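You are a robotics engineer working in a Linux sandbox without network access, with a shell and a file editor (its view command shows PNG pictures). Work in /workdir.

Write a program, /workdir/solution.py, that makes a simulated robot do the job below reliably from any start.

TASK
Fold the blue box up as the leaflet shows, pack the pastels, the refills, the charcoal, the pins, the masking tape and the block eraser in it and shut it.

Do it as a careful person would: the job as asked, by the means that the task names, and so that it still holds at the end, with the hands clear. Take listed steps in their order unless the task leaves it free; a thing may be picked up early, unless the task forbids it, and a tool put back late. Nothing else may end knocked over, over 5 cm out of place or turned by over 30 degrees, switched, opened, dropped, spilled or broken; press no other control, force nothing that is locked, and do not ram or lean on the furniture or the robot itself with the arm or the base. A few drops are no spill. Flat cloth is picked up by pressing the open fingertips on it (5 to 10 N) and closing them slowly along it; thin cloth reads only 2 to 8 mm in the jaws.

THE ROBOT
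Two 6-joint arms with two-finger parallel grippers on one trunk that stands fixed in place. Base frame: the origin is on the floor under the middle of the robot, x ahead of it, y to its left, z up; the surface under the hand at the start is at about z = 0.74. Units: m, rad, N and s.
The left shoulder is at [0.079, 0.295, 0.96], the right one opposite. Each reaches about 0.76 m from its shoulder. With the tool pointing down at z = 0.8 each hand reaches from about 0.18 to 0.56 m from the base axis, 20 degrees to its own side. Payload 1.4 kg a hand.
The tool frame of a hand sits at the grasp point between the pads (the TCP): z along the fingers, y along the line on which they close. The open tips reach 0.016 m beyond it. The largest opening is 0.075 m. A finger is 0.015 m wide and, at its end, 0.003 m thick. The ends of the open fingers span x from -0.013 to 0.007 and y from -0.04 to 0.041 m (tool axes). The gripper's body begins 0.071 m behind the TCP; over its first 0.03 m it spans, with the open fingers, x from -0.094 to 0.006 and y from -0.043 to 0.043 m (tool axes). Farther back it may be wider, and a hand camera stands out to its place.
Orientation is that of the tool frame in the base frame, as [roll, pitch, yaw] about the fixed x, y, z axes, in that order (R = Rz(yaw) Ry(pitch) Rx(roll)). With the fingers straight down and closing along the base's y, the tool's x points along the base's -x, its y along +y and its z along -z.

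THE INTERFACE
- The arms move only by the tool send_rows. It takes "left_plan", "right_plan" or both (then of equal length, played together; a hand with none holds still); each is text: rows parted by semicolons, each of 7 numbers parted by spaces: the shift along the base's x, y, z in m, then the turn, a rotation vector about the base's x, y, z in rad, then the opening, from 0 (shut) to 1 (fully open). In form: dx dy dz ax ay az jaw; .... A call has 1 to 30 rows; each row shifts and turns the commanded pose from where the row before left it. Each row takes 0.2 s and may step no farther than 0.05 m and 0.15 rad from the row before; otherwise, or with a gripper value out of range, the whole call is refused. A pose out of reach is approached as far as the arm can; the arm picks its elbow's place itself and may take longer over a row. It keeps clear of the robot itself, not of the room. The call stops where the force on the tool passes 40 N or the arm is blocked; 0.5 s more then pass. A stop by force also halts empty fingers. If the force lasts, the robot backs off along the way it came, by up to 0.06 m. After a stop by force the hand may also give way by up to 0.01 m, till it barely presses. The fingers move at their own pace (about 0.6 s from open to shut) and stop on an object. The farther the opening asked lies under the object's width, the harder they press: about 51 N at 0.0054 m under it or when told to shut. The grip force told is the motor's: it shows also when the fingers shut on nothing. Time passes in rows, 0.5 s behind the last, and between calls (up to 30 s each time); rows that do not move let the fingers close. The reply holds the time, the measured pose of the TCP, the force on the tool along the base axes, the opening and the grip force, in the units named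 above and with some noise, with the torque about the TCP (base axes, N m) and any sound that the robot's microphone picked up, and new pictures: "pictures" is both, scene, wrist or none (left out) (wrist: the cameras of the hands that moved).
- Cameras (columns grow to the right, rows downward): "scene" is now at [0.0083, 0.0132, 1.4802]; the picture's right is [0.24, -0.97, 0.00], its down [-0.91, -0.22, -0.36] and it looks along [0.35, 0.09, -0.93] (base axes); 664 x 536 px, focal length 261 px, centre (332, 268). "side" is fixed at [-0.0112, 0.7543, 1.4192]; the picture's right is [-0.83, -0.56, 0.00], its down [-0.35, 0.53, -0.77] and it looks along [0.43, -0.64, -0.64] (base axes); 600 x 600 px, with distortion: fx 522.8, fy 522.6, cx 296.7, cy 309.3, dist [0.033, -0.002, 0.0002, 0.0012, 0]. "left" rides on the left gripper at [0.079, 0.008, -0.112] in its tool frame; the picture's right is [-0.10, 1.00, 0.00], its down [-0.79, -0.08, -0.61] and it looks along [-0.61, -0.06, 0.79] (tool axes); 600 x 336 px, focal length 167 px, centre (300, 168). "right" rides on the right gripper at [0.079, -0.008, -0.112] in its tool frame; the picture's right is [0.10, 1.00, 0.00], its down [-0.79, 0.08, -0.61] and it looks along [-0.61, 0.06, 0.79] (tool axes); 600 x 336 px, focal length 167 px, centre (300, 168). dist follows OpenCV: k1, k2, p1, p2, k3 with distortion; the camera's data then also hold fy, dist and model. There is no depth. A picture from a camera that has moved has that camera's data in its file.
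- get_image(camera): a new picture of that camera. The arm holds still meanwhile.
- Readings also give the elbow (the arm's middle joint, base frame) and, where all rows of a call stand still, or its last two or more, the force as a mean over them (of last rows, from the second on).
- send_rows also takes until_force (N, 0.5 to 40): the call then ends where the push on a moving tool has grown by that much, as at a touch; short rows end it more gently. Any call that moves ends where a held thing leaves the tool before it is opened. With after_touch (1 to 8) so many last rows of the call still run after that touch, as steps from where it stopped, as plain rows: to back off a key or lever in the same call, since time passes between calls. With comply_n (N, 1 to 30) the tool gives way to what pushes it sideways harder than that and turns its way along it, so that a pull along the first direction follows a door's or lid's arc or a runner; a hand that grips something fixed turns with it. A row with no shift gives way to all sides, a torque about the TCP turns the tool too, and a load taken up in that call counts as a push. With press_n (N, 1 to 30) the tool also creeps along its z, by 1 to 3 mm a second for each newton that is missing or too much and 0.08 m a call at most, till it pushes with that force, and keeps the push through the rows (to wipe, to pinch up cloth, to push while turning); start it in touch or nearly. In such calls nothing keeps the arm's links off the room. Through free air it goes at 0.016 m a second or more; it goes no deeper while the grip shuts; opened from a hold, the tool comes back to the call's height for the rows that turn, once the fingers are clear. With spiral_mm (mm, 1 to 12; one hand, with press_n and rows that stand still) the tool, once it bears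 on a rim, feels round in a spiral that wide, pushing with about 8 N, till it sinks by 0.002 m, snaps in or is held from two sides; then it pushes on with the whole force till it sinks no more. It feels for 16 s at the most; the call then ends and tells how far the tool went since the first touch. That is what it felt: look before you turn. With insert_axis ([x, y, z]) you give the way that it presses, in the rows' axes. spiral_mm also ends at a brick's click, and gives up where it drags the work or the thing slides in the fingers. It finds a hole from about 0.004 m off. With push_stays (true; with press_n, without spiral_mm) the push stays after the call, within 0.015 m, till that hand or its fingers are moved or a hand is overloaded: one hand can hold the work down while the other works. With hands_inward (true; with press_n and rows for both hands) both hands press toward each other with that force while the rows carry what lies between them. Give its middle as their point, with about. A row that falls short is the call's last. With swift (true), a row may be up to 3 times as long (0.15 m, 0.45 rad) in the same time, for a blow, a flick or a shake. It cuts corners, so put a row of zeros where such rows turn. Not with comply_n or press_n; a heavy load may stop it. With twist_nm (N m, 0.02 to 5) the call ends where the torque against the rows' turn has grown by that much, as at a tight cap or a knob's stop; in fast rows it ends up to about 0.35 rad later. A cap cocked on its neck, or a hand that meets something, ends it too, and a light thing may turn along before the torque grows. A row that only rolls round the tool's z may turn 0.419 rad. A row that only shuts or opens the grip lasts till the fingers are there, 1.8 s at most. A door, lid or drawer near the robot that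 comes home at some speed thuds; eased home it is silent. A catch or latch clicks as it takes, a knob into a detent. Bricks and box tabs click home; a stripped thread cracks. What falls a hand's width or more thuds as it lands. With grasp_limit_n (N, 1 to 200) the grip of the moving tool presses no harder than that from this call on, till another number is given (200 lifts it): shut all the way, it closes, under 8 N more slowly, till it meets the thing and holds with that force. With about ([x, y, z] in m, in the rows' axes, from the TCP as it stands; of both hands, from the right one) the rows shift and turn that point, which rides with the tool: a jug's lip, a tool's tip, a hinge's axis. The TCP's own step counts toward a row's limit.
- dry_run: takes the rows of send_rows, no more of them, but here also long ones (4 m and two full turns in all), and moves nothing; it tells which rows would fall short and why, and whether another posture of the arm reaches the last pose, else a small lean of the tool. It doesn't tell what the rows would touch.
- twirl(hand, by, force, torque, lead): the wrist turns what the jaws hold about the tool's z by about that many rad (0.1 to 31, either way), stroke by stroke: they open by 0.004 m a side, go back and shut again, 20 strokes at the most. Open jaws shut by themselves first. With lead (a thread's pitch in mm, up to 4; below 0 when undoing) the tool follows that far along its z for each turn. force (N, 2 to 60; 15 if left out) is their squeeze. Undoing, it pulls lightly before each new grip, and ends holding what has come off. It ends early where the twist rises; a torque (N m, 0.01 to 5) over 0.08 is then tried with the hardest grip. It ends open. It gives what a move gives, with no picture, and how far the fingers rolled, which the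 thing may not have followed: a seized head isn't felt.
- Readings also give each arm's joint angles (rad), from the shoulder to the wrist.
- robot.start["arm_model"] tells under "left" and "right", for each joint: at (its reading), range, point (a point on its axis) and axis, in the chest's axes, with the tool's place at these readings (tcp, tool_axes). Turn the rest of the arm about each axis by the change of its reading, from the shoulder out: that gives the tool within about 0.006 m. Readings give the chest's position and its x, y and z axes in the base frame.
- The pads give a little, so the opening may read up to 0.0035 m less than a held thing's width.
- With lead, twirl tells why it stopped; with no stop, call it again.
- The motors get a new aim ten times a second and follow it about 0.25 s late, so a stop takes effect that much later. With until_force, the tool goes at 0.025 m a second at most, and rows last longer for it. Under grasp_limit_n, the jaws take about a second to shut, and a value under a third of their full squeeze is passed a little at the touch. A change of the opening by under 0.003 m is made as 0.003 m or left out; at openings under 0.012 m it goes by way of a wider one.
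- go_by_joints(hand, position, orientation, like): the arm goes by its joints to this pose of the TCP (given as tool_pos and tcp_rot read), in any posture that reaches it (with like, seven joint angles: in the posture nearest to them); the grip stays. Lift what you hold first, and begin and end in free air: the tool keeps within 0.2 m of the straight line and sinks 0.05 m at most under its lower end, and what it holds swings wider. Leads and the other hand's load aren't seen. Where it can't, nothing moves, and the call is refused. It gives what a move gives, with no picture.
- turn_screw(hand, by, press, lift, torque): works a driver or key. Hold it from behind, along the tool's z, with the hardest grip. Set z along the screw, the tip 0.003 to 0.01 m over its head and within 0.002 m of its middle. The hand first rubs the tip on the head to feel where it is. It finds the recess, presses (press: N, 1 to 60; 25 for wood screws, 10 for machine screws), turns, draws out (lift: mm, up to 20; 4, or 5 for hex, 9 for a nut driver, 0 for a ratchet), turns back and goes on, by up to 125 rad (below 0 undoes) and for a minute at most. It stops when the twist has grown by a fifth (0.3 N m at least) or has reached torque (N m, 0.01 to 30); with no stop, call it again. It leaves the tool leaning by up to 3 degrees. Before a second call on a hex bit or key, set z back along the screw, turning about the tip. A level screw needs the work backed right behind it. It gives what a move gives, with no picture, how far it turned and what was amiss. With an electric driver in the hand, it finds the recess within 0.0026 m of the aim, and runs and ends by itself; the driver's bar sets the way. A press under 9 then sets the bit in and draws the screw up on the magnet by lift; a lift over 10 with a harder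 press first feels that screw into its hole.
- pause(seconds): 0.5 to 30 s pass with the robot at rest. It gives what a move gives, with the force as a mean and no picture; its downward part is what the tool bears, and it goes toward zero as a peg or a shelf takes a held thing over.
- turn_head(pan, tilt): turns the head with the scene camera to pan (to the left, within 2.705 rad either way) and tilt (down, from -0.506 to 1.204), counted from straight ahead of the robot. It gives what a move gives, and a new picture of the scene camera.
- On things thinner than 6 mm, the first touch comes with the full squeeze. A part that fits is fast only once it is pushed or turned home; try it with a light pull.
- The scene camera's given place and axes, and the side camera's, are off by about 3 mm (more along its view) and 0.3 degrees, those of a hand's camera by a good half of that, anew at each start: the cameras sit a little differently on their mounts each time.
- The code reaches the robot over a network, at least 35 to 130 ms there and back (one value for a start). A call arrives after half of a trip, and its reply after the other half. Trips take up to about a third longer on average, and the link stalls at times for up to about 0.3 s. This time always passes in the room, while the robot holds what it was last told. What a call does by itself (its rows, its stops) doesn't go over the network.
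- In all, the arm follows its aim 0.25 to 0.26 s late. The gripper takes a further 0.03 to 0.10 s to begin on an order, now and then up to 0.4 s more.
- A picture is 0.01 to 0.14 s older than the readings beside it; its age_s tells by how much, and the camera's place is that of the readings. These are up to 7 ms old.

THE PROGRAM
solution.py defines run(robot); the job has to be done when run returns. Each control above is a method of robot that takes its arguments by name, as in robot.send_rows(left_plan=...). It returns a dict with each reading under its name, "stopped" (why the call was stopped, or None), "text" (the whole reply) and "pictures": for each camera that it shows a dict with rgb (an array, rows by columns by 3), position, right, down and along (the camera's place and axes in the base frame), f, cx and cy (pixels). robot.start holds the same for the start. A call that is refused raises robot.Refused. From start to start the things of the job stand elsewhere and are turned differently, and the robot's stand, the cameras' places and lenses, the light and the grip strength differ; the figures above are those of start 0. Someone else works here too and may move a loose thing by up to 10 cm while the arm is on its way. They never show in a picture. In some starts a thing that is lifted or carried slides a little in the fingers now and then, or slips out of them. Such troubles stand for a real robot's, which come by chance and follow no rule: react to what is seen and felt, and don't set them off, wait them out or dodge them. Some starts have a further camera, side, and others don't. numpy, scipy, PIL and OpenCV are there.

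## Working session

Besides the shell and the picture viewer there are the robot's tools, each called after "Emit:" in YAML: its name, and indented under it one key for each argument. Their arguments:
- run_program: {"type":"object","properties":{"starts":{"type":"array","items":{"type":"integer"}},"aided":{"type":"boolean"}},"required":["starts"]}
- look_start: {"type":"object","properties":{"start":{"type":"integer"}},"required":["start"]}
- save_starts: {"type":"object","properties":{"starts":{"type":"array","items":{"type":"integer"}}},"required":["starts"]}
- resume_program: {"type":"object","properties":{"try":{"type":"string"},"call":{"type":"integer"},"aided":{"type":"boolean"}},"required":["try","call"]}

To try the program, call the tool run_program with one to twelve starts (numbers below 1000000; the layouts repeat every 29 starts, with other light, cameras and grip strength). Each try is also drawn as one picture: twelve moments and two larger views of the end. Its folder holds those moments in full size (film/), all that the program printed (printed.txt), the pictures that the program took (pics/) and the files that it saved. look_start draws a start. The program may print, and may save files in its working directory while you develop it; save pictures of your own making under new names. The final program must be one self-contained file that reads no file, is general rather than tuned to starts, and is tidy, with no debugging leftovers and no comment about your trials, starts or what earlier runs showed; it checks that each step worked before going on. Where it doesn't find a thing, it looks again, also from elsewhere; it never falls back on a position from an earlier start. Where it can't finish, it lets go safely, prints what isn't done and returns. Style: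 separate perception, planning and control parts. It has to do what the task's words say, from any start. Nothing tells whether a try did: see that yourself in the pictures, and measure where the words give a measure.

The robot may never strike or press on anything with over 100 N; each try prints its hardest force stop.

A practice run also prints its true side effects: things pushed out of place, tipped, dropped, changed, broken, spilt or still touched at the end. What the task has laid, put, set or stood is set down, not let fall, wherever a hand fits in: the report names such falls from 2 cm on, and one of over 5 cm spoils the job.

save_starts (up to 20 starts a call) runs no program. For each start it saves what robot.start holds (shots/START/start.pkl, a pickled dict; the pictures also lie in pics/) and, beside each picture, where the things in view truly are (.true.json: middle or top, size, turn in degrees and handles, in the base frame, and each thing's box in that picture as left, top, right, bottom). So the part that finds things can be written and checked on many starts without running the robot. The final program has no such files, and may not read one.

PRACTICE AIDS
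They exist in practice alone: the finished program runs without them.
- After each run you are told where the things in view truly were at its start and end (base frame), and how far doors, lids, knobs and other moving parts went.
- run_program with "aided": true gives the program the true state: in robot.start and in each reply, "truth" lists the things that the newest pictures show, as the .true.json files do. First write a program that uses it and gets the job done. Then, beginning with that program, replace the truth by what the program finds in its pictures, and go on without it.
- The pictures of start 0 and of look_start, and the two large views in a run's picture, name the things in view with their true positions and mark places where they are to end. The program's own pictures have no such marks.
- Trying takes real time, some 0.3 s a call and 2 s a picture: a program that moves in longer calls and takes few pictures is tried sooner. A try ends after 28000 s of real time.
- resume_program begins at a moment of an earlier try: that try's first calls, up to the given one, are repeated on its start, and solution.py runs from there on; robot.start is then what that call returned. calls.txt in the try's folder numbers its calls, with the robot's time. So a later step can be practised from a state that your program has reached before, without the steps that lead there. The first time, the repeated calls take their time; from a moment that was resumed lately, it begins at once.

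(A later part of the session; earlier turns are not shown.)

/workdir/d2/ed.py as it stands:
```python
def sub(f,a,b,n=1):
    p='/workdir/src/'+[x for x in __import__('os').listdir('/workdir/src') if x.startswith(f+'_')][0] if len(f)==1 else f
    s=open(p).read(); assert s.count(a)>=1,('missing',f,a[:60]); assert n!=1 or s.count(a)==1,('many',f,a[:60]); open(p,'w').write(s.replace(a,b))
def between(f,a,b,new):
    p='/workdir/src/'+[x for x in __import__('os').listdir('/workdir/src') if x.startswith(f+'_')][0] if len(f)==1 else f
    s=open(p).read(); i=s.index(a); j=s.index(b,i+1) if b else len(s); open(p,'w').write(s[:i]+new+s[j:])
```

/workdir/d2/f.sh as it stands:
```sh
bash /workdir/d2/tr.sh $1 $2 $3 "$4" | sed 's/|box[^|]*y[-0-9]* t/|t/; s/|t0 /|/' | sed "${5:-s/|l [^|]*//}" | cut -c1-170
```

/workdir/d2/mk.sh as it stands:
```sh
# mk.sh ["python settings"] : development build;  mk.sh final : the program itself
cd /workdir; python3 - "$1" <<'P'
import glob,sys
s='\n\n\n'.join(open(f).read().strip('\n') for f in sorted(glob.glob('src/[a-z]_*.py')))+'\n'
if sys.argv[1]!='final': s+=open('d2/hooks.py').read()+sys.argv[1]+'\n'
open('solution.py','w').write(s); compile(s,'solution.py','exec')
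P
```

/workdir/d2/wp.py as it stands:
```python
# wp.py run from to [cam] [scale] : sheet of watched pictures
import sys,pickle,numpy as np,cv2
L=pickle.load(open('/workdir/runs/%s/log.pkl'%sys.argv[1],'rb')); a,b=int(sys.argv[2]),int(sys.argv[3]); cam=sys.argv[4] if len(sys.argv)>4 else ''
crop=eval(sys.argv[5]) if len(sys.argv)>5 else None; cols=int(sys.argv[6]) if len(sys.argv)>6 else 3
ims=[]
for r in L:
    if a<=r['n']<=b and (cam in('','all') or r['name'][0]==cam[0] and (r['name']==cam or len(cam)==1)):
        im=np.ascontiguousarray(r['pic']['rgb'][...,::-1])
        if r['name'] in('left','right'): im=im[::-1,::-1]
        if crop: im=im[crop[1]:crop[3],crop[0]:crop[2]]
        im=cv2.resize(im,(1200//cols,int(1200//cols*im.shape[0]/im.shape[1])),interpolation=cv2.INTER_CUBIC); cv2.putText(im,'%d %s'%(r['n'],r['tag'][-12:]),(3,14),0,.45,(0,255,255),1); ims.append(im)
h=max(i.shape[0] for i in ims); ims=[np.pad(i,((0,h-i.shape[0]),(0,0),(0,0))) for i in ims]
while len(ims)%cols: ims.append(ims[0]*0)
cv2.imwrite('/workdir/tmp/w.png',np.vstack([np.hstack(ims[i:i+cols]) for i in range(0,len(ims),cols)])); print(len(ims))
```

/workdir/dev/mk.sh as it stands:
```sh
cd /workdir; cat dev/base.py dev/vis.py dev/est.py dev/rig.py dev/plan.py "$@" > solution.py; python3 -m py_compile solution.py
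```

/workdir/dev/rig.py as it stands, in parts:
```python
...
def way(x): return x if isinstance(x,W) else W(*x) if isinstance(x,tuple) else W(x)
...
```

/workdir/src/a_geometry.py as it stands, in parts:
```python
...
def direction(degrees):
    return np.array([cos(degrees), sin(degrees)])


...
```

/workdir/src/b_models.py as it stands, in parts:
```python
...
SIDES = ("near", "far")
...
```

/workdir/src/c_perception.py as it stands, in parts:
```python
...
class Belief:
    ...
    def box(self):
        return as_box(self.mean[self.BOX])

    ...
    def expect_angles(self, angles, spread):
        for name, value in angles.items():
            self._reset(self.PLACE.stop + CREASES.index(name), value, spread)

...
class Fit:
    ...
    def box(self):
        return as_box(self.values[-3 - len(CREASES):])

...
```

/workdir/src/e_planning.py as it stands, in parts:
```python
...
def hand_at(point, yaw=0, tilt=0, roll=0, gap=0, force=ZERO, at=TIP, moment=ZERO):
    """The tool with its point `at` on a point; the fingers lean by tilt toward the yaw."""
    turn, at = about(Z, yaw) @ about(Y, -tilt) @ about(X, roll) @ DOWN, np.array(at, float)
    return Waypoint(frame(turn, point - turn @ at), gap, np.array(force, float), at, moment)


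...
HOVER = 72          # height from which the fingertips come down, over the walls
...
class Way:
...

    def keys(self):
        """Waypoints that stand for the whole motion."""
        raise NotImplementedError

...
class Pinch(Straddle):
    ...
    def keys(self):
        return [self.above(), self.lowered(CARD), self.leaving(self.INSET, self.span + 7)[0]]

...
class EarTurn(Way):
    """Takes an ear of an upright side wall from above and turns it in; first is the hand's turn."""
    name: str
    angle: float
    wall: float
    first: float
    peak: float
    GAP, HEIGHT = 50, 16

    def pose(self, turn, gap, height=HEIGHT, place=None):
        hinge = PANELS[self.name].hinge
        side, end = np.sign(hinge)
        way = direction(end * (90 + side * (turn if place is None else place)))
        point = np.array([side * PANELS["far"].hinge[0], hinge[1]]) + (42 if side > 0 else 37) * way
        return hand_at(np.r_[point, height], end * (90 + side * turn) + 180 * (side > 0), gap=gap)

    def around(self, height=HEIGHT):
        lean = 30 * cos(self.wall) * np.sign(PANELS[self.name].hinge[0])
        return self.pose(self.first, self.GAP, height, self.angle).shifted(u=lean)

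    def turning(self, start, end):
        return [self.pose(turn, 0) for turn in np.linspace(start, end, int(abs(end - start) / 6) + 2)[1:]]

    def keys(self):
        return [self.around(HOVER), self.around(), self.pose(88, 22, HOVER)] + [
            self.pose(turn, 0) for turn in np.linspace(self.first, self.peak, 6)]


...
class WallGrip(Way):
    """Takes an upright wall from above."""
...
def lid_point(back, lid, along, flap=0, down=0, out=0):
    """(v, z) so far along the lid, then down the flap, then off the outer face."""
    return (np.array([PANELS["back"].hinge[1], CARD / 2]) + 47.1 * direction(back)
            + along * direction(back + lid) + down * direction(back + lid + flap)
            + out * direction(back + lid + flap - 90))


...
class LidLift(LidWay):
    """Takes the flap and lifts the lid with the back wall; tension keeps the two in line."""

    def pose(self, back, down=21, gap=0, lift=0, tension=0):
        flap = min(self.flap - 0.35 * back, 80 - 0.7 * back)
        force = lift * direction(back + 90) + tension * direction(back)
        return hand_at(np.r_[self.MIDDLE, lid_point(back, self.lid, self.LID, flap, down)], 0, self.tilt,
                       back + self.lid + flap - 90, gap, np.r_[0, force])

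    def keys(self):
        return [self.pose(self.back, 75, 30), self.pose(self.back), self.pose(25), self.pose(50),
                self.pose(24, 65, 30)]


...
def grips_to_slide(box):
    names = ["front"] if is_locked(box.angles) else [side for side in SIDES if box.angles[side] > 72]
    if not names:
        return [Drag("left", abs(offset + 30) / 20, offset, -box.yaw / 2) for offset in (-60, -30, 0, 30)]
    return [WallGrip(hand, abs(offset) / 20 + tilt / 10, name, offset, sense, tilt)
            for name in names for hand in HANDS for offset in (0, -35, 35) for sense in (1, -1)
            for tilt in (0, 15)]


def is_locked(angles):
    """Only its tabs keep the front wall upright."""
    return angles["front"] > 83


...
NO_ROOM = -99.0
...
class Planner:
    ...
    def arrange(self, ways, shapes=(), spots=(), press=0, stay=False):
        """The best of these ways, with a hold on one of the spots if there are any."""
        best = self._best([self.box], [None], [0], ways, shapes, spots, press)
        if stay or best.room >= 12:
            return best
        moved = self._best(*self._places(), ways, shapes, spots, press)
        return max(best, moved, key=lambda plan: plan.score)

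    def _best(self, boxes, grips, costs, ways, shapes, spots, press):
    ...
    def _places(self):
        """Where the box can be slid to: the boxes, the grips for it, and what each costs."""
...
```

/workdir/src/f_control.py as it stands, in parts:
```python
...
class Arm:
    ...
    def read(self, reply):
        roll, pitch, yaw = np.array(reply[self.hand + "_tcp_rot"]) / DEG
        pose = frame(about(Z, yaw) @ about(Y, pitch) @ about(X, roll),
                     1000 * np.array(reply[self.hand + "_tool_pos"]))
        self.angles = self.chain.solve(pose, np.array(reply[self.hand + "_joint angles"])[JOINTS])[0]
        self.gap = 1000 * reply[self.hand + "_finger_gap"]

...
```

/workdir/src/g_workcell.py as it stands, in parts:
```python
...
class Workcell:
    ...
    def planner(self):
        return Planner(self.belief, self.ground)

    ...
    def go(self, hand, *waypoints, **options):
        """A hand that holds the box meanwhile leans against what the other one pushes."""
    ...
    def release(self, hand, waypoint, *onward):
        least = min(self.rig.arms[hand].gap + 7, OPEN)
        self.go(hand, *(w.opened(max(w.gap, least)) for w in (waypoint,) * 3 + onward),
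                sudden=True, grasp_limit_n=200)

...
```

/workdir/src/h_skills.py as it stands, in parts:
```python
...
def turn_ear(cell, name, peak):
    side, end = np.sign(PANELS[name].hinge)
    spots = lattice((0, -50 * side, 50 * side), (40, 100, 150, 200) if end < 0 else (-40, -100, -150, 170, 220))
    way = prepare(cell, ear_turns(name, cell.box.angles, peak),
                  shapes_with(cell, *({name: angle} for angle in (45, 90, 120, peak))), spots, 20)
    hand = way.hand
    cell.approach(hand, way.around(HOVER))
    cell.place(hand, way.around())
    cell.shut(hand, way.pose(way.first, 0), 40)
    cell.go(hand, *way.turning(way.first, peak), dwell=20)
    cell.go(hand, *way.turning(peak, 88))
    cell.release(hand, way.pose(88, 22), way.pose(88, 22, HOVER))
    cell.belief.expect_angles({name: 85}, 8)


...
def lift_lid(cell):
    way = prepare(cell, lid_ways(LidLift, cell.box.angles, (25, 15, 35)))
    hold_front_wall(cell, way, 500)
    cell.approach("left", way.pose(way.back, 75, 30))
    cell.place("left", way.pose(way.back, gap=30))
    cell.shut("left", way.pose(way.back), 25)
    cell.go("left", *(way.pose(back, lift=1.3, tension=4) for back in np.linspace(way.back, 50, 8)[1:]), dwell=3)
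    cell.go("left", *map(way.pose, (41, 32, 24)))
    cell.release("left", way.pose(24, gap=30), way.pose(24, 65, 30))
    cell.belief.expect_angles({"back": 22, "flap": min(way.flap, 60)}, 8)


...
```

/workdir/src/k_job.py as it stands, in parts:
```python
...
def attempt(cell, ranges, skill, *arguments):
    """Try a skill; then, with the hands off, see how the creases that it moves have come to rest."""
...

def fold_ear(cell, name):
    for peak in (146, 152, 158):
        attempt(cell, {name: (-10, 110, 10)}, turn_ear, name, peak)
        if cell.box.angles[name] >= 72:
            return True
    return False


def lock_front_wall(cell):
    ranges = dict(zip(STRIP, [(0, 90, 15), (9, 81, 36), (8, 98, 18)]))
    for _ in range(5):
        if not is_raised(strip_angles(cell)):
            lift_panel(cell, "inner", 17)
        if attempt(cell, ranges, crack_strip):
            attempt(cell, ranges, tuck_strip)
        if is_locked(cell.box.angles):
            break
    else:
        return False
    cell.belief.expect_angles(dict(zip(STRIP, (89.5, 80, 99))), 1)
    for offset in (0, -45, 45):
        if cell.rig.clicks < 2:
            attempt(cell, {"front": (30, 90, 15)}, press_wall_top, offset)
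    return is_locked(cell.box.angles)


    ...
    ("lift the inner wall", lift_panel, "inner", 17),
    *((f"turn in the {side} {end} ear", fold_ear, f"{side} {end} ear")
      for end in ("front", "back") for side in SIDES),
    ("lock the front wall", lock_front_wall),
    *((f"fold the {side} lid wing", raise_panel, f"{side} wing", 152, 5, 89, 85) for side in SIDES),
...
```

```bash
cd /workdir; cat d2/tr.sh; F(){ bash d2/f.sh "$@"; }; F 075_start14 443 545 | grep -v "see\|touch"; F 075_start15 391 490 | grep -v "see\|touch";  F 075_start15 12 45 | grep -v touch;  F 075_start14 87 165 | grep -v "touch\|see m"
```

```text
# tr.sh run from to [grep]
awk -v a=$2 -v b=$3 '{n=substr($1,2)+0} n>=a&&n<=b' /workdir/runs/$1/trace.txt | sed 's/  */ /g; s/_strip//; s/pinch_up/pi/; s/measure:[0-9]*/meas/; s/\.0\b//g' | grep -E "${4:-.}" | cut -c1-${W:-210}
#443 => @425 sweep_over ('near wing', np.float64(160.35389838251027), 5) box 373,-60,-8 (err -3.2,4.3,0.5) nw=95/96
#443 STEP 9 fold the far lid wing
#443 Pinch far wing room 20 hand=left offset=0 sense=1 roll=44 
#457 => @443 pi ('far wing',) box 372,-61,-8 (err -2.4,3.9,-0.4) fw=8/8
#457 Pinch far wing room 20 hand=left offset=0 sense=1 roll=44 
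#470 => @457 pi ('far wing',) box 370,-62,-8 (err -2.7,3.3,-0.1) fw=23/23
#470 Sweep far wing room 20 hand=left offset=0 sense=-1 tilt=0 peak=152 hold -40,100 
#488 => @470 sweep_over ('far wing', 152, 5) box 369,-60,-8 (err -4.6,5.1,0.4) fw=55/54
#488 Sweep far wing room 20 hand=left offset=0 sense=-1 tilt=0 peak=152 hold -40,100 
#507 => @488 sweep_over ('far wing', 152, 5) box 372,-61,-7 (err -1.7,3.8,0.2) fw=63/61
#507 Sweep far wing room 20 hand=left offset=0 sense=-1 tilt=0 peak=152 hold -40,100 
#526 => @507 sweep_over ('far wing', 152, 5) box 375,-63,-6 (err -0.1,1.2,1.2) fw=71/70
#526 Sweep far wing room 20 hand=left offset=0 sense=-1 tilt=0 peak=166 hold -40,100 
#545 => @526 sweep_over ('far wing', 166, 5) box 373,-61,-6 (err -1.9,2.7,-0.1) fw=96/95
#545 STEP 10 fold the lid flap
#545 Pinch flap room 20 hand=left offset=0 sense=1 roll=44 
#391 => @374 sweep_over ('near wing', np.float64(160.76293820639452), 5) box 362,-75,-2 (err -6,5.6,0.7) nw=95/95
#391 STEP 9 fold the far lid wing
#391 Pinch far wing room 20 hand=left offset=0 sense=1 roll=44 
#402 => @391 pi ('far wing',) box 360,-80,-2 (err -6.2,4.1,-0.2) fw=8/8
#402 Pinch far wing room 20 hand=left offset=0 sense=1 roll=44 
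#414 => @402 pi ('far wing',) box 357,-80,-2 (err -6.9,4.8,-1) fw=24/24
#414 Sweep far wing room 20 hand=left offset=-15 sense=-1 tilt=0 peak=152 hold 0,50 
#432 => @414 sweep_over ('far wing', 152, 5) box 362,-80,-1 (err -2.2,4.9,0.2) fw=54/54
#432 Sweep far wing room 20 hand=left offset=0 sense=1 tilt=12 peak=152 hold 0,50 
#451 => @432 sweep_over ('far wing', 152, 5) box 363,-82,0 (err -2.1,5,0.3) fw=61/60
#451 Sweep far wing room 20 hand=left offset=0 sense=1 tilt=12 peak=152 hold 0,50 
#469 => @451 sweep_over ('far wing', 152, 5) box 364,-85,1 (err -2.7,4.3,0.4) fw=67/66
#469 Sweep far wing room 20 hand=left offset=-15 sense=1 tilt=0 peak=166 hold 0,50 
#488 => @469 sweep_over ('far wing', 166, 5) box 365,-84,2 (err -2.2,5.7,0.6) fw=94/94
#488 STEP 10 fold the lid flap
#488 Pinch flap room 20 hand=left offset=0 sense=1 roll=44 
#12 see get_ready:2058 l+r 314/346 box 460,-30,6 (err -1.3,5.2,0.7) 
#12 STEP 0 raise the near side wall
#12 Pinch near room 20 hand=right offset=0 sense=1 roll=44 -> 365,-75,-16 by Drag
#14 see drag:2068 l 262/267 box 461,-29,6 (err -0.1,6,0.7) 
#22 see drag:2083 l 249/249 box 396,-70,-7 (err -2.5,5.4,-0.2) 
#22 Pinch near room -3 hand=right offset=-36 sense=1 roll=44 
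#22 TROUBLE Trouble the arms have no room for it
#28 see meas l 267/281 box 394,-70,-7 (err -3.7,5.1,-0.1) nea=0/0 s0.93
#28 => @12 pi ('near',) box 394,-70,-7 (err -3.7,5.1,-0.1) nea=0/0
#28 Pinch near room 20 hand=right offset=0 sense=1 roll=44 -> 365,-90,-8 by Drag
#30 see drag:2068 l 285/301 box 393,-71,-7 (err -4.7,4.2,-0.4) 
#38 see drag:2083 l 292/301 box 378,-83,-7 (err -5.4,3.7,-0.1) 
#38 Pinch near room 19 hand=right offset=-36 sense=1 roll=44 
#41 see pi:2120 r 216/247 box 378,-84,-7 (err -5.1,3.3,0.1) 
#87 => @69 sweep_over ('near', np.float64(156.59890126620587), 5) box 426,33,16 (err -8.2,0.5,0.2) nea=88/87 !nfe=0/-8 !nbe=0/-9
#87 STEP 1 raise the far side wall
#87 Pinch far room 20 hand=left offset=0 sense=-1 roll=44 -> 365,30,-16 by WallGrip
#89 see slide:2089 l 146/170 box 426,33,16 (err -8.2,1.1,0) 
#95 see slide:2097 l 150/170 box 364,31,-15 (err -7.9,0.7,0.8) 
#95 Pinch far room 20 hand=left offset=0 sense=-1 roll=44 
#98 see pi:2120 l 202/206 box 367,31,-15 (err -5.4,1.2,0.9) 
#108 => @87 pi ('far',) box 363,35,-15 (err -3.9,2.3,0.8) far=1/0
#108 Pinch far room 20 hand=left offset=0 sense=-1 roll=44 
#111 see pi:2120 l 208/216 box 362,34,-15 (err -5.5,1.2,0.9) 
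#123 => @108 pi ('far',) box 359,38,-14 (err -4.1,1.1,0.5) far=3/2
#123 Pinch far room 20 hand=left offset=0 sense=-1 roll=44 
#126 see pi:2120 l 209/216 box 358,38,-14 (err -5.3,0.6,0.6) 
#136 => @123 pi ('far',) box 355,42,-15 (err -3.9,2.4,0.4) far=6/6
#136 Pinch far room 20 hand=left offset=0 sense=-1 roll=44 
#139 see pi:2120 l 207/212 box 354,42,-14 (err -5.3,1.6,0.5) 
#150 => @136 pi ('far',) box 348,45,-14 (err -4.3,2,0.3) far=22/21
#150 Sweep far room 20 hand=left offset=-36 sense=1 tilt=0 peak=149 hold 0,-100 
#152 see prepare:2109 r 189/200 box 348,45,-14 (err -3.7,2,0.2) 
#158 see sweep_over:2141 l 208/208 box 349,44,-14 (err -3.3,1,0.4) 
```

```bash
cd /workdir; cat > tmp/e.py <<'P'
exec(open('/workdir/d2/ed.py').read())
between('h','''    plan = cell.planner.arrange(ways, shapes, spots, press)
''','''    if plan.room < 0''','''    for moves in range(4):
        plan = cell.planner.arrange(ways, shapes, spots, press, moves)
        if not plan.grip:
            break
        (drag if isinstance(plan.grip, Drag) else slide)(cell, plan.grip, plan.box)
''')
between('e','    def arrange(','    def _best(','''    def arrange(self, ways, shapes=(), spots=(), press=0, moves=0):
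        """The best of these ways, with a hold on one of the spots if there are any.

        The more often the box has been moved for it, the less room will do.
        """
        best = self._best([self.box], [None], [0], ways, shapes, spots, press)
        if best.room >= (12, 7, 3, NO_ROOM)[moves]:
            return best
        moved = self._best(*self._places(), ways, shapes, spots, press)
        return max(best, moved, key=lambda plan: plan.score)

''')
P
python3 tmp/e.py; bash d2/mk.sh "AID=True; RESUME=('075_start12',506); WATCH=('lift_lid','push_lid_up','close_lid'); CAMS=('scene',)" && echo ok
```

```text
ok
```

Emit:
resume_program:
  try: "075_start12"
  call: 506
  aided: true

```text
start 12: the program ran to its end; ended at 1358 s after 148 calls; force stops 0; side effects: none; picture: runs/077_start12/film.png
truly, at the start (base frame, m): blue box middle [0.494, -0.007, 0.741], turned 9.0 degrees; pastels middle [0.398, 0.354, 0.753], turned -83.0 degrees; blue box inside top [0.493, -0.005, 0.743], turned 9.0 degrees; refills middle [0.422, -0.255, 0.753], turned -165.0 degrees; charcoal middle [0.483, 0.359, 0.753], turned -93.0 degrees; pins middle [0.439, -0.338, 0.753], turned -175.0 degrees; masking tape middle [0.568, 0.364, 0.754], turned -84.0 degrees; block eraser middle [0.456, -0.421, 0.753], turned -166.0 degrees; blue box left lid wing middle [0.354, 0.166, 0.741], turned to 0.0 degrees (shut 90.0, open 0.0); blue box left back ear middle [0.36, 0.07, 0.741], turned to 0.0 degrees (shut 90.0, open 0.0); blue box left front ear middle [0.391, -0.125, 0.741], turned to -0.0 degrees (shut 90.0, open 0.0); blue box left side middle [0.375, -0.026, 0.741], turned to 0.0 degrees (shut 90.0, open 0.0); blue box lid middle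 [0.463, 0.181, 0.741], turned to 0.0 degrees (shut 90.0, open 0.0); blue box lid flap middle [0.449, 0.268, 0.741], turned to 0.0 degrees (shut 90.0, open 0.0); blue box back wall middle [0.478, 0.089, 0.741], turned to -0.0 degrees (shut 90.0, open 0.0); blue box front wall middle [0.509, -0.104, 0.741], turned to -0.0 degrees (shut 90.0, open 0.0)
truly, at the end (base frame, m): blue box middle [0.368, -0.071, 0.741], turned -6.0 degrees; pastels middle [0.399, 0.357, 0.753], turned -83.0 degrees; blue box inside top [0.368, -0.069, 0.743], turned -6.0 degrees; refills middle [0.424, -0.256, 0.753], turned -165.0 degrees; charcoal middle [0.484, 0.361, 0.753], turned -93.0 degrees; pins middle [0.44, -0.339, 0.753], turned -175.0 degrees; masking tape middle [0.569, 0.365, 0.754], turned -84.0 degrees; block eraser middle [0.456, -0.423, 0.753], turned -166.0 degrees; cork pad middle [0.44, -0.339, 0.742], turned -169.0 degrees; blue box lid flap middle [0.395, 0.18, 0.819], turned to 57.0 degrees (shut 90.0, open 0.0); felt pad middle [0.484, 0.361, 0.742], turned -87.0 degrees; blue box wall top middle [0.36, -0.141, 0.79], turned to 72.5 degrees (shut 90.0, open 0.0); blue box left lid wing middle [0.295, 0.119, 0.792], turned to 87.5 degrees (shut 90.0, open 0.0); blue box front wall middle [0.36, -0.145, 0.765], turned to 89.7 degrees (shut 90.0, open 0.0); blue box inner wall middle [0.36, -0.138, 0.767], turned to 106.2 degrees (shut 90.0, open 0.0); blue box lid middle [0.388, 0.113, 0.774], turned to 13.6 degrees (shut 90.0, open 0.0)
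truly, parts that move: blue box left lid wing turns from 90 (shut) to 0 (open) degrees: 0 at the start, 0 to 87.6 on the way, 87.5 at the end; blue box left back ear turns from 90 (shut) to 0 (open) degrees: 0 at the start, 0 to 83.8 on the way, 83.6 at the end; blue box left front ear turns from 90 (shut) to 0 (open) degrees: -0 at the start, -0 to 90 on the way, 89.6 at the end; blue box left side turns from 90 (shut) to 0 (open) degrees: 0 at the start, 0 to 88.8 on the way, 88.7 at the end; blue box lid turns from 90 (shut) to 0 (open) degrees: 0 at the start, 0 to 34.6 on the way, 13.6 at the end; blue box lid flap turns from 90 (shut) to 0 (open) degrees: 0 at the start, 0 to 75.4 on the way, 57 at the end; blue box back wall turns from 90 (shut) to 0 (open) degrees: -0 at the start, -0.1 to 8.5 on the way, 8.5 at the end; blue box front wall turns from 90 (shut) to 0 (open) degrees: -0 at the start, -0 to 90.5 on the way, 89.7 at the end
| 11@506 li:5,8 li:7,9 li:7,12 li:8,12 li:8,13 li:9,13 FAILED t=1358 cpu=8
```

```bash
cd /workdir; bash d2/tr.sh 077_start12 520 560 'lift_lid|=>' | cut -c1-220; python3 d2/wp.py 077_start12 524 540 scene "(170,110,470,330)" 4
```

```text
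#521 lift_lid:2246 |l -5,265,22 -5,262,22.8 g3.1 F6,-2,1 |r -2,-68,26 -2,-77,26.1 g9 F4,2,8 |box 379,-48,741 y-9 t0 fla=75
#523 lift_lid:2247 |l -5,194,164.9 -5,192,164.7 g2.3 F-6,4,-5 |r -3,-71,25.8 -3,-81,26.1 g9.7 F-2,-0,8 |box 379,-50,746 y-9 t3 lid=29 fla=40
#525 lift_lid:2248 |l -11,244,95.9 -11,242,96 g2.3 F-0,-1,2 |r -2,-71,25.4 -2,-81,25.7 g9.4 F3,2,8 |box 377,-51,743 y-8 t1 lid=14 fla=60
#527 lift_lid:2249 |l -3,259,141.4 -4,228,143.1 g30.4 F1,-1,-3 |r -2,-72,25.4 -2,-80,25.7 g8.6 F-2,-0,8 |box 377,-51,741 y-9 t0 lid=9
#532 => @506 lift_lid () box 372,-50,-9 (err -5,1.3,0.5) bac=5/4 lid=8/9
#541 see lift_lid:2244 l 13/14 box 373,-50,-9 (err -2.7,3.5,0.5) 
#543 lift_lid:2245 |l -3,278,52.1 -8,250,61.4 g30.4 F-0,1,3 |r -5,-71,26.1 -5,-79,26.2 g8.6 F-3,-0,4 |box 376,-53,741 y-9 t0 top=78 inn=102
#545 lift_lid:2246 |l -3,263,56.5 -3,260,57.5 g3.1 F0,-2,1 |r -5,-70,26.1 -5,-79,26.2 g9 F2,2,5 |box 376,-53,741 y-9 t0 lid=7 fla=59
#547 lift_lid:2247 |l -6,176,176.9 -6,173,176.5 g2.7 F2,-0,-2 |r -6,-74,25.7 -6,-83,26 g9.7 F-2,-2,4 |box 375,-56,746 y-8 t3 lid=33 fla=39
#549 lift_lid:2248 |l -9,235,111.7 -9,233,112 g2.3 F-0,-1,2 |r -6,-73,25.4 -6,-83,25.7 g9.4 F-3,-1,4 |box 375,-56,743 y-8 t1 lid=17 fla=52
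#551 lift_lid:2249 |l 1,252,156.3 -1,223,159.7 g29.6 F2,-1,-2 |r -6,-74,25.5 -6,-82,25.8 g8.6 F0,-1,5 |box 375,-57,741 y-8 t0 lid=11 fla=57 nbe=84
#556 => @532 lift_lid () box 370,-55,-8 (err -4.8,2.4,-0.3) bac=7/6 lid=9/11
4
```

View /workdir/tmp/w.png

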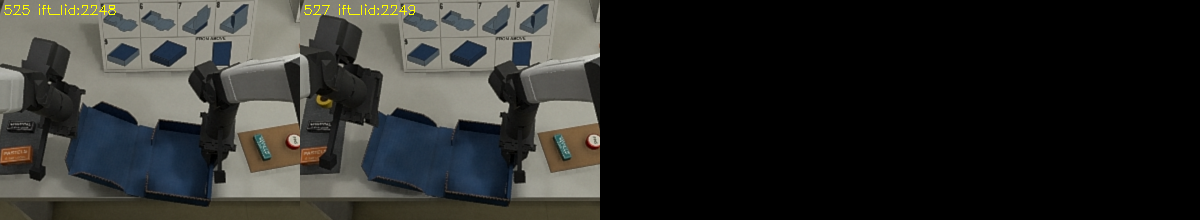

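```bash
cd /workdir; cat > tmp/e.py <<'P'
exec(open('/workdir/d2/ed.py').read())
between('e','''    """Takes the flap and lifts the lid with the back wall; tension''','''    def keys(self):
        return [self.pose(self.back, 75''','''    """Takes the flap and lifts the lid with the back wall, pulling the two into line."""

    def pose(self, back, down=21, gap=0, lift=0):
        rise = back - self.back
        flap = self.flap - min(0.5 * rise, 15)
        point = lid_point(back, self.lid, self.LID + min(0.4 * rise, 14) * (lift > 0), flap, down)
        return hand_at(np.r_[self.MIDDLE, point], 0, self.tilt, back + self.lid + flap - 90, gap,
                       np.r_[0, lift * direction(back + 90)])

''')
sub('h','lift=1.3, tension=4)','lift=1.3)')
sub('h','min(way.flap, 60)}','way.flap - 3}')
P
python3 tmp/e.py; bash d2/mk.sh "AID=True; RESUME=('075_start12',506); WATCH=('lift_lid','push_lid_up','close_lid'); CAMS=('scene',)" && echo ok
```

```text
ok
```

Emit:
resume_program:
  try: "075_start12"
  call: 506
  aided: true

```text
start 12: the program ran to its end; ended at 1361 s after 150 calls; force stops 0; side effects: none; picture: runs/078_start12/film.png
truly, at the start (base frame, m): blue box middle [0.494, -0.007, 0.741], turned 9.0 degrees; pastels middle [0.398, 0.354, 0.753], turned -83.0 degrees; blue box inside top [0.493, -0.005, 0.743], turned 9.0 degrees; refills middle [0.422, -0.255, 0.753], turned -165.0 degrees; charcoal middle [0.483, 0.359, 0.753], turned -93.0 degrees; pins middle [0.439, -0.338, 0.753], turned -175.0 degrees; masking tape middle [0.568, 0.364, 0.754], turned -84.0 degrees; block eraser middle [0.456, -0.421, 0.753], turned -166.0 degrees; blue box left lid wing middle [0.354, 0.166, 0.741], turned to 0.0 degrees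 (shut 90.0, open 0.0); blue box left back ear middle [0.36, 0.07, 0.741], turned to 0.0 degrees (shut 90.0, open 0.0); blue box left front ear middle [0.391, -0.125, 0.741], turned to -0.0 degrees (shut 90.0, open 0.0); blue box left side middle [0.375, -0.026, 0.741], turned to 0.0 degrees (shut 90.0, open 0.0); blue box lid middle [0.463, 0.181, 0.741], turned to 0.0 degrees (shut 90.0, open 0.0); blue box lid flap middle [0.449, 0.268, 0.741], turned to 0.0 degrees (shut 90.0, open 0.0); blue box back wall middle [0.478, 0.089, 0.741], turned to -0.0 degrees (shut 90.0, open 0.0); blue box front wall middle [0.509, -0.104, 0.741], turned to -0.0 degrees (shut 90.0, open 0.0)
truly, at the end (base frame, m): blue box middle [0.37, -0.065, 0.741], turned -7.0 degrees; pastels middle [0.399, 0.357, 0.753], turned -83.0 degrees; blue box inside top [0.37, -0.064, 0.743], turned -7.0 degrees; refills middle [0.424, -0.256, 0.753], turned -165.0 degrees; charcoal middle [0.484, 0.361, 0.753], turned -93.0 degrees; pins middle [0.44, -0.339, 0.753], turned -175.0 degrees; masking tape middle [0.569, 0.365, 0.754], turned -84.0 degrees; block eraser middle [0.456, -0.423, 0.753], turned -166.0 degrees; cork pad middle [0.44, -0.339, 0.742], turned -169.0 degrees; blue box lid flap middle [0.401, 0.184, 0.824], turned to 49.2 degrees (shut 90.0, open 0.0); felt pad middle [0.484, 0.361, 0.742], turned -87.0 degrees; blue box left lid wing middle [0.3, 0.124, 0.795], turned to 87.5 degrees (shut 90.0, open 0.0); blue box wall top middle [0.361, -0.136, 0.79], turned to 73.4 degrees (shut 90.0, open 0.0); blue box front wall middle [0.361, -0.139, 0.765], turned to 89.7 degrees (shut 90.0, open 0.0); blue box inner wall middle [0.362, -0.132, 0.767], turned to 105.4 degrees (shut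 90.0, open 0.0); blue box lid middle [0.392, 0.117, 0.778], turned to 15.4 degrees (shut 90.0, open 0.0)
truly, parts that move: blue box left lid wing turns from 90 (shut) to 0 (open) degrees: 0 at the start, 0 to 87.6 on the way, 87.5 at the end; blue box left back ear turns from 90 (shut) to 0 (open) degrees: 0 at the start, 0 to 83.8 on the way, 83.6 at the end; blue box left front ear turns from 90 (shut) to 0 (open) degrees: -0 at the start, -0 to 90 on the way, 89.6 at the end; blue box left side turns from 90 (shut) to 0 (open) degrees: 0 at the start, 0 to 88.8 on the way, 88.8 at the end; blue box lid turns from 90 (shut) to 0 (open) degrees: 0 at the start, 0 to 38.6 on the way, 15.4 at the end; blue box lid flap turns from 90 (shut) to 0 (open) degrees: 0 at the start, 0 to 74.3 on the way, 49.2 at the end; blue box back wall turns from 90 (shut) to 0 (open) degrees: -0 at the start, -0.1 to 9.2 on the way, 9 at the end; blue box front wall turns from 90 (shut) to 0 (open) degrees: -0 at the start, -0 to 90.5 on the way, 89.7 at the end
| 11@506 li:7,8 li:8,10 li:9,11 li:9,13 li:9,15 li:9,16 FAILED t=1361 cpu=7
```

```bash
cd /workdir; bash d2/tr.sh 078_start12 520 560 'lift_lid|=>' | cut -c1-220; ls runs | tr '\n' ' ' | cut -c400-; grep -l raise_back runs/05*/solution.py; cat runs/058*/printed.txt | cut -c1-250 | head -20
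```

```text
#521 lift_lid:2247 |l -5,265,21.4 -5,263,22.1 g2.7 F0,-2,-0 |r -1,-69,25.8 -1,-78,25.9 g9 F4,3,9 |box 380,-47,742 y-9 t0 
#523 lift_lid:2248 |l -10,187,170 -10,184,169.2 g3.1 F-6,5,-4 |r -2,-69,25.5 -2,-79,25.5 g9.7 F1,-0,6 |box 378,-47,747 y-8 t4 fro=90 lid=30 fla=48
#525 lift_lid:2249 |l -11,245,95.7 -11,242,95.8 g2.3 F-0,-1,2 |r -2,-70,25.2 -2,-79,25.3 g9 F2,2,10 |box 378,-47,743 y-8 t2 lid=14 fla=60
#527 lift_lid:2250 |l -2,259,142.1 -3,229,144 g29.6 F0,-1,-2 |r -2,-70,25.1 -2,-79,25.2 g8.6 F0,0,8 |box 378,-48,742 y-9 t0 fro=90 lid=10
#532 => @506 lift_lid () box 374,-47,-8 (err -4,1.3,0.6) bac=7/5 lid=8/10 !fla=71/61
#541 see lift_lid:2245 l 245/283 box 372,-46,-9 (err -5.8,1.8,-0.1) !top=84/79 
#543 lift_lid:2246 |l -4,276,60 -7,246,67.1 g30.4 F-0,2,2 |r -2,-69,25.8 -2,-77,25.9 g8.6 F1,-0,5 |box 378,-48,741 y-9 t0 top=79 inn=102 nfe=90
#545 lift_lid:2247 |l -3,260,63.5 -3,257,64.2 g3.1 F5,-2,0 |r -1,-69,25.8 -1,-78,25.9 g9 F0,2,5 |box 378,-48,741 y-9 t0 
#547 lift_lid:2248 |l -8,172,183.7 -8,170,183.3 g2.7 F-6,4,-5 |r -3,-68,25.8 -2,-77,26 g9.7 F-2,-1,5 |box 376,-47,747 y-8 t4 fro=90 lid=36 fla=35
#549 lift_lid:2249 |l -9,238,112 -9,235,112.2 g2.3 F-1,0,3 |r -3,-69,25.5 -3,-78,25.6 g9 F4,3,6 |box 376,-49,743 y-9 t1 lid=18 fla=52
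#551 lift_lid:2250 |l 1,251,156.6 -1,222,159.6 g29.6 F0,-2,-2 |r -3,-69,25.3 -3,-78,25.5 g8.6 F1,2,6 |box 376,-49,741 y-9 t0 lid=13 fla=57
#556 => @532 lift_lid () box 373,-48,-9 (err -3.5,1.1,0.2) bac=8/7 lid=10/13
 036_start5 037_start5 038_start5 039_start5 040_start5 041_start5 042_start5 043_start5 044_start5 045_start5 046_start5 047_start5 048_start5 049_start5 050_start5 051_start5 052_start5 053_start5 054_start5 055_start5 056_start5 057_start5 058_start5 059_start5 060_start5 061_start0 061_start5 062_start5 063_start5 064_start5 065_start5 066_start0 066_start1 066_start2 066_start3 067_start0 068_start0 068_start1 068_start2 069_start0 069_start1 069_start2 070_start2 071_start0 071_start1 071_start2 071_start4 072_start2 073_start2 074_start4 075_start12 075_start14 075_start15 075_start25 076_start12 077_start12 078_start12 
runs/051_start5/solution.py
runs/052_start5/solution.py
runs/053_start5/solution.py
runs/054_start5/solution.py
runs/055_start5/solution.py
runs/056_start5/solution.py
runs/057_start5/solution.py
runs/058_start5/solution.py
runs/059_start5/solution.py
#551 lean |l -5,86,30.1 -5,49,89.6 F1,2,-1 g70.3/0 |r -7,-64,27.0 -7,-72,26.9 F-5,-6,6 g8.7/56 |box 372,-108,742 y-4 t0 wall_top=81 inner_wall=100 front_wall=90 back_wall=91 lid=31 left_front_ear=90 left_back_ear=90 right_back_ear=90
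#554 backstop |l -5,86,30.0 -5,43,85.6 F-0,3,0 g70.3/0 |r -7,-57,62.7 -7,-75,37.9 F-5,0,2 g30.2/1 |box 373,-110,741 y-3 t0 lid=37
#557 wings |l -3,81,31.3 -4,26,69.2 F-4,7,9 g67.2/0 |r -6,-61,61.4 -6,-78,37.0 F1,-3,-0 g29.7/0 |box 374,-113,741 y-3 t0 wall_top=80 lid_flap=58 lid=62
#561 ajar |l -2,80,28.9 -3,24,66.3 F-3,2,5 g67.2/1 |r -5,-83,95.7 F-4,0,2 g0.0/43 |box 374,-113,741 y-3 t0 lid_flap=53 lid=67
#564 flap |l -5,79,27.4 -5,24,65.5 F5,0,2 g66.9/0 |r -7,-57,75.8 F-0,-8,4 g0.0/43 |box 374,-106,741 y-3 t0 lid_flap=83 back_wall=87 lid=76
#567 enter |l -7,82,36.0 -7,24,62.0 F-3,15,16 g63.6/0 |r -7,-55,75.4 F-3,-7,10 g0.0/43 |box 373,-105,741 y-3 t0 lid_flap=82 back_wall=86 lid=78
#570 down |l -6,74,31.8 -6,16,50.0 F-5,3,10 g61.0/1 |r -6,-86,80.1 F1,1,-3 g0.0/44 |box 372,-112,741 y-3 t0 back_wall=90 lid_flap=38 lid=85
#573 free |box 372,-116,741 y-3 t0 lid=64 lid_flap=50 back_wall=82 left_back_ear=89 right_back_ear=89
MARK shut call 574 t 858
```

```bash
cd /workdir; cat > tmp/e.py <<'P'
exec(open('/workdir/d2/ed.py').read())
sub('e','min(0.4 * rise, 14)','min(0.3 * rise, 8)')
sub('e','GAP, HEIGHT = 50, 16','GAP, HEIGHT = 50, 28')
between('k','def fold_ear','def lock_front_wall','''def fold_ear(cell, name, peak, wanted, enough):
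    for _ in range(5):
        attempt(cell, {name: (-10, 110, 10)}, turn_ear, name, peak)
        angle = cell.box.angles[name]
        if angle >= enough:
            return True
        if angle > wanted - 25:
            peak = min(peak + (wanted - angle) / 0.6, 170)
    return angle >= enough - 4


''')
between('k','''    *((f"turn in the {side} {end} ear"''','''    ("lock the front wall"''','''    *((f"turn in the {side} front ear", fold_ear, f"{side} front ear", 146, 84, 74) for side in SIDES),
    *((f"turn in the {side} back ear", fold_ear, f"{side} back ear", 157, 91, 87) for side in SIDES),
''')
sub('h','''    cell.go(hand, *way.turning(peak, 88))
    cell.release(hand, way.pose(88, 22), way.pose(88, 22, HOVER))
    cell.belief.expect_angles({name: 85}, 8)''','''    cell.go(hand, *way.turning(peak, 90))
    cell.release(hand, way.pose(90, 22), way.pose(90, 22, HOVER))
    cell.belief.expect_angles({name: 0.57 * peak}, 8)''')
sub('e','self.pose(88, 22, HOVER)','self.pose(90, 22, HOVER)')
P
python3 tmp/e.py; bash d2/mk.sh "AID=True; RESUME=('075_start12',506,5); SKIP=(7,8,9,10); WATCH=('lift_lid','push_lid_up','close_lid'); CAMS=('scene',)" && echo ok
```

```text
ok
```

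Emit:
resume_program:
  try: "075_start12"
  call: 506
  aided: true

```text
start 12: the program ran to its end; ended at 1458 s after 128 calls; force stops 0; side effects: none; picture: runs/079_start12/film.png
truly, at the start (base frame, m): blue box middle [0.494, -0.007, 0.741], turned 9.0 degrees; pastels middle [0.398, 0.354, 0.753], turned -83.0 degrees; blue box inside top [0.493, -0.005, 0.743], turned 9.0 degrees; refills middle [0.422, -0.255, 0.753], turned -165.0 degrees; charcoal middle [0.483, 0.359, 0.753], turned -93.0 degrees; pins middle [0.439, -0.338, 0.753], turned -175.0 degrees; masking tape middle [0.568, 0.364, 0.754], turned -84.0 degrees; block eraser middle [0.456, -0.421, 0.753], turned -166.0 degrees; blue box left lid wing middle [0.354, 0.166, 0.741], turned to 0.0 degrees (shut 90.0, open 0.0); blue box left back ear middle [0.36, 0.07, 0.741], turned to 0.0 degrees (shut 90.0, open 0.0); blue box left front ear middle [0.391, -0.125, 0.741], turned to -0.0 degrees (shut 90.0, open 0.0); blue box left side middle [0.375, -0.026, 0.741], turned to 0.0 degrees (shut 90.0, open 0.0); blue box lid middle [0.463, 0.181, 0.741], turned to 0.0 degrees (shut 90.0, open 0.0); blue box lid flap middle [0.449, 0.268, 0.741], turned to 0.0 degrees (shut 90.0, open 0.0); blue box back wall middle [0.478, 0.089, 0.741], turned to -0.0 degrees (shut 90.0, open 0.0); blue box front wall middle [0.509, -0.104, 0.741], turned to -0.0 degrees (shut 90.0, open 0.0)
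truly, at the end (base frame, m): blue box middle [0.262, -0.075, 0.741], turned -70.0 degrees; pastels middle [0.399, 0.357, 0.753], turned -83.0 degrees; blue box inside top [0.264, -0.074, 0.743], turned -70.0 degrees; refills middle [0.424, -0.256, 0.753], turned -165.0 degrees; charcoal middle [0.484, 0.361, 0.753], turned -93.0 degrees; pins middle [0.44, -0.339, 0.753], turned -175.0 degrees; masking tape middle [0.569, 0.365, 0.754], turned -84.0 degrees; block eraser middle [0.456, -0.423, 0.753], turned -166.0 degrees; cork pad middle [0.44, -0.339, 0.742], turned -169.0 degrees; felt pad middle [0.484, 0.361, 0.742], turned -87.0 degrees; blue box right side middle [0.295, -0.166, 0.765], turned to 88.6 degrees (shut 90.0, open 0.0); blue box wall top middle [0.195, -0.099, 0.789], turned to 79.5 degrees (shut 90.0, open 0.0); blue box right back ear middle [0.353, -0.117, 0.766], turned to 89.5 degrees (shut 90.0, open 0.0); blue box front wall middle [0.192, -0.1, 0.765], turned to 89.5 degrees (shut 90.0, open 0.0); blue box inner wall middle [0.199, -0.098, 0.767], turned to 99.5 degrees (shut 90.0, open 0.0)
truly, parts that move: blue box left lid wing turns from 90 (shut) to 0 (open) degrees: 0 at the start, 0 to 87.6 on the way, 87.5 at the end; blue box left back ear turns from 90 (shut) to 0 (open) degrees: 0 at the start, 0 to 164.2 on the way, 90.3 at the end; blue box left front ear turns from 90 (shut) to 0 (open) degrees: -0 at the start, -0 to -0 on the way, -0 at the end; blue box left side turns from 90 (shut) to 0 (open) degrees: 0 at the start, 0 to 89.9 on the way, 89.9 at the end; blue box lid turns from 90 (shut) to 0 (open) degrees: 0 at the start, 0 to 0.9 on the way, 0 at the end; blue box lid flap turns from 90 (shut) to 0 (open) degrees: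 0 at the start, 0 to 73.7 on the way, 73.5 at the end; blue box back wall turns from 90 (shut) to 0 (open) degrees: -0 at the start, -1.2 to 2.4 on the way, -0 at the end; blue box front wall turns from 90 (shut) to 0 (open) degrees: -0 at the start, -0 to 89.5 on the way, 89.5 at the end
| 5@506 tu:71 tu:78 [Trouble left hand out of reach, approached as far as the arm can] tu:77 tu:89 | 6@590 tu:89 | 11@609 [Trouble the arms have no room for it] li:0,0 [Trouble the arms have no room for it] li:-0,0 [Trouble the arms have no room for it] li:0,0 [Trouble the arms have no room for it] li:0,-0 [Trouble the arms have no room for it] li:1,-1 [Trouble the arms have no room for it] li:1,-1 FAILED t=1458 cpu=18
```

```bash
cd /workdir; bash d2/tr.sh 079_start12 506 615 '.' | grep -v touch | cut -c1-200
```

```text
#506 STEP 5 turn in the near back ear
#506 EarTurn near back ear room 20 hand=left first=84 peak=157 hold 0,-150 
#509 see prepare:2116 r 65/65 box 375,-43,-8 (err -4,3.8,0.8) 
#515 see turn_ear:2162 l 174/186 box 374,-45,-8 (err -5.4,2.3,0.6) 
#526 see meas r 10/163 box 374,-45,-8 (err 31.6,26.3,21.6) nbe=107/72 s0.25
#529 see meas r+l 271/304 box 337,-70,-30 (err -4.7,0.7,0.3) nbe=71/72 s0.91
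#529 => @506 turn_ear ('near back ear', 157) box 337,-70,-30 (err -4.7,0.7,0.3) nbe=71/72
#529 EarTurn near back ear room 20 hand=left first=71 peak=170 hold 50,-150 
#532 see prepare:2116 r 129/133 box 338,-68,-29 (err -3.9,2.9,0.8) 
#537 see turn_ear:2162 l 166/196 box 337,-70,-30 (err -4.5,1.5,0.5) 
#548 see meas r 15/130 box 337,-70,-30 (err 73.5,5.5,40.5 tilt 1) nbe=107/77 s0.83
#551 see meas r+l 40/511 box 337,-70,-30 (err 73.5,5.5,40.5 tilt 1) nbe=113/77 s0.90
#554 see meas s 265/272 box 260,-75,-69 (err -4.2,-0.5,0.7 tilt 1) nbe=79 s1.00
#556 see meas r 166/167 box 259,-78,-69 (err -4.6,-3.1,1.5 tilt 1) !top=67/80 nbe=78/77 s0.95
#556 => @529 turn_ear ('near back ear', 170) box 259,-78,-69 (err -4.6,-3.1,1.5 tilt 1) !top=67/80 nbe=78/77
#556 EarTurn near back ear room 0 hand=left first=78 peak=170 hold 50,170 
#559 see prepare:2116 r 154/159 box 257,-77,-69 (err -7.1,-2.4,0.8 tilt 1) 
#563 SHORT turn_ear:2162 [('left hand out of reach, approached as far as the arm can', 'row 16 (row 16: the arm would meet the other arm; short by 0.023 m and 0.035 rad)')] 19 rows; apart 10 [[0.749, 
#563 TROUBLE Trouble left hand out of reach, approached as far as the arm can
#564 SHORT let_go:1987 [('left hand out of reach, approached as far as the arm can', 'row 2 (row 2: the arm would meet the other arm; short by 0.005 m and 0.017 rad)')] 7 rows; apart 10 [[0.75, 0.647,
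#570 see meas r 146/149 box 258,-77,-69 (err -4.4,-1.8,1) nbe=77/78 s0.95
#570 => @556 turn_ear ('near back ear', 170) box 258,-77,-69 (err -4.4,-1.8,1) nbe=77/78
#570 EarTurn near back ear room 0 hand=left first=77 peak=170 hold 50,220 
#573 see prepare:2116 r 129/135 box 257,-76,-69 (err -5,-1,0.5) 
#579 see turn_ear:2162 l 201/222 box 257,-75,-69 (err -4.7,-0.4,0.6) 
#590 see meas r 156/161 box 255,-76,-69 (err -6.9,-1.3,0.7 tilt 1) nbe=89/90 s0.90
#590 => @570 turn_ear ('near back ear', 170) box 255,-76,-69 (err -6.9,-1.3,0.7 tilt 1) nbe=89/90
#590 STEP 6 turn in the far back ear
#590 EarTurn far back ear room 20 hand=right first=86 peak=157 hold 0,220 
#593 see prepare:2116 l 194/213 box 257,-75,-70 (err -4.5,0.3,0.4 tilt 1) 
#598 see turn_ear:2162 r 86/89 box 257,-72,-70 (err -4.9,2.6,0.2) 
#609 see meas l 137/146 box 255,-76,-70 (err -6.8,-0.6,0.3) fbe=89/90 s0.75
#609 => @590 turn_ear ('far back ear', 157) box 255,-76,-70 (err -6.8,-0.6,0.3) fbe=89/90
#609 STEP 11 raise the back wall
#609 LidLift room -99 None 
#609 TROUBLE Trouble the arms have no room for it
#613 see meas l 353/373 box 258,-74,-70 (err -4.4,0.6,0.2) bac=0/-0 lid=0/0 s0.94 s1.00
#613 => @609 lift_lid () box 258,-74,-70 (err -4.4,0.6,0.2) bac=0/-0 lid=0/0
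#613 LidLift room -99 None 
#613 TROUBLE Trouble the arms have no room for it
```

View /workdir/runs/079_start12/film.png

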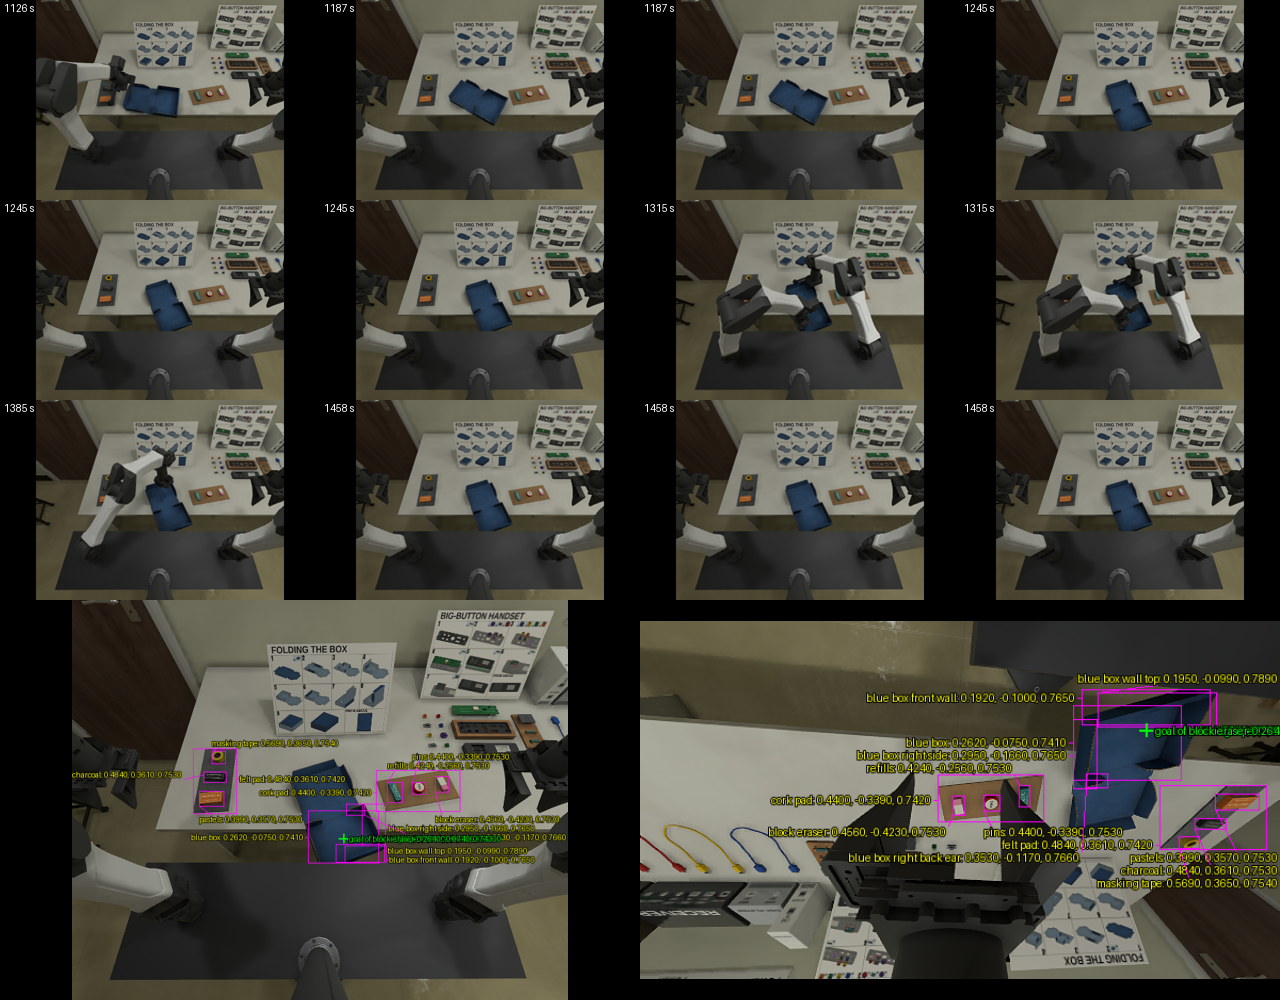

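```bash
cd /workdir; cat > tmp/e.py <<'P'
exec(open('/workdir/d2/ed.py').read())
sub('h','(-40, -100, -150, 170, 220))','(-40, -100, 170, 220))')
sub('h','''    for moves in range(4):
''','''    spots = [spot for spot in spots if spot[1] > -60 or cell.box.angles["front"] < 10]
    for moves in range(4):
''')
sub('e','''    names = ["front"] if is_locked(box.angles) else [side for side in SIDES if box.angles[side] > 72]
''','''    names = [side for side in SIDES if box.angles[side] > 72] + ["front"] * is_locked(box.angles)
''')
sub('e','''WallGrip(hand, abs(offset) / 20 + tilt / 10, name''','''WallGrip(hand, abs(offset) / 20 + tilt / 10 + 3 * (name in SIDES), name''')
sub('e','''    return angles["front"] > 83''','''    return bool(angles["front"] > 83)''')
P
python3 tmp/e.py; bash d2/mk.sh "AID=True; RESUME=('075_start12',506,5); SKIP=(7,8,9,10); WATCH=('lift_lid','push_lid_up','close_lid'); CAMS=('scene',)" && echo ok
```

```text
ok
```

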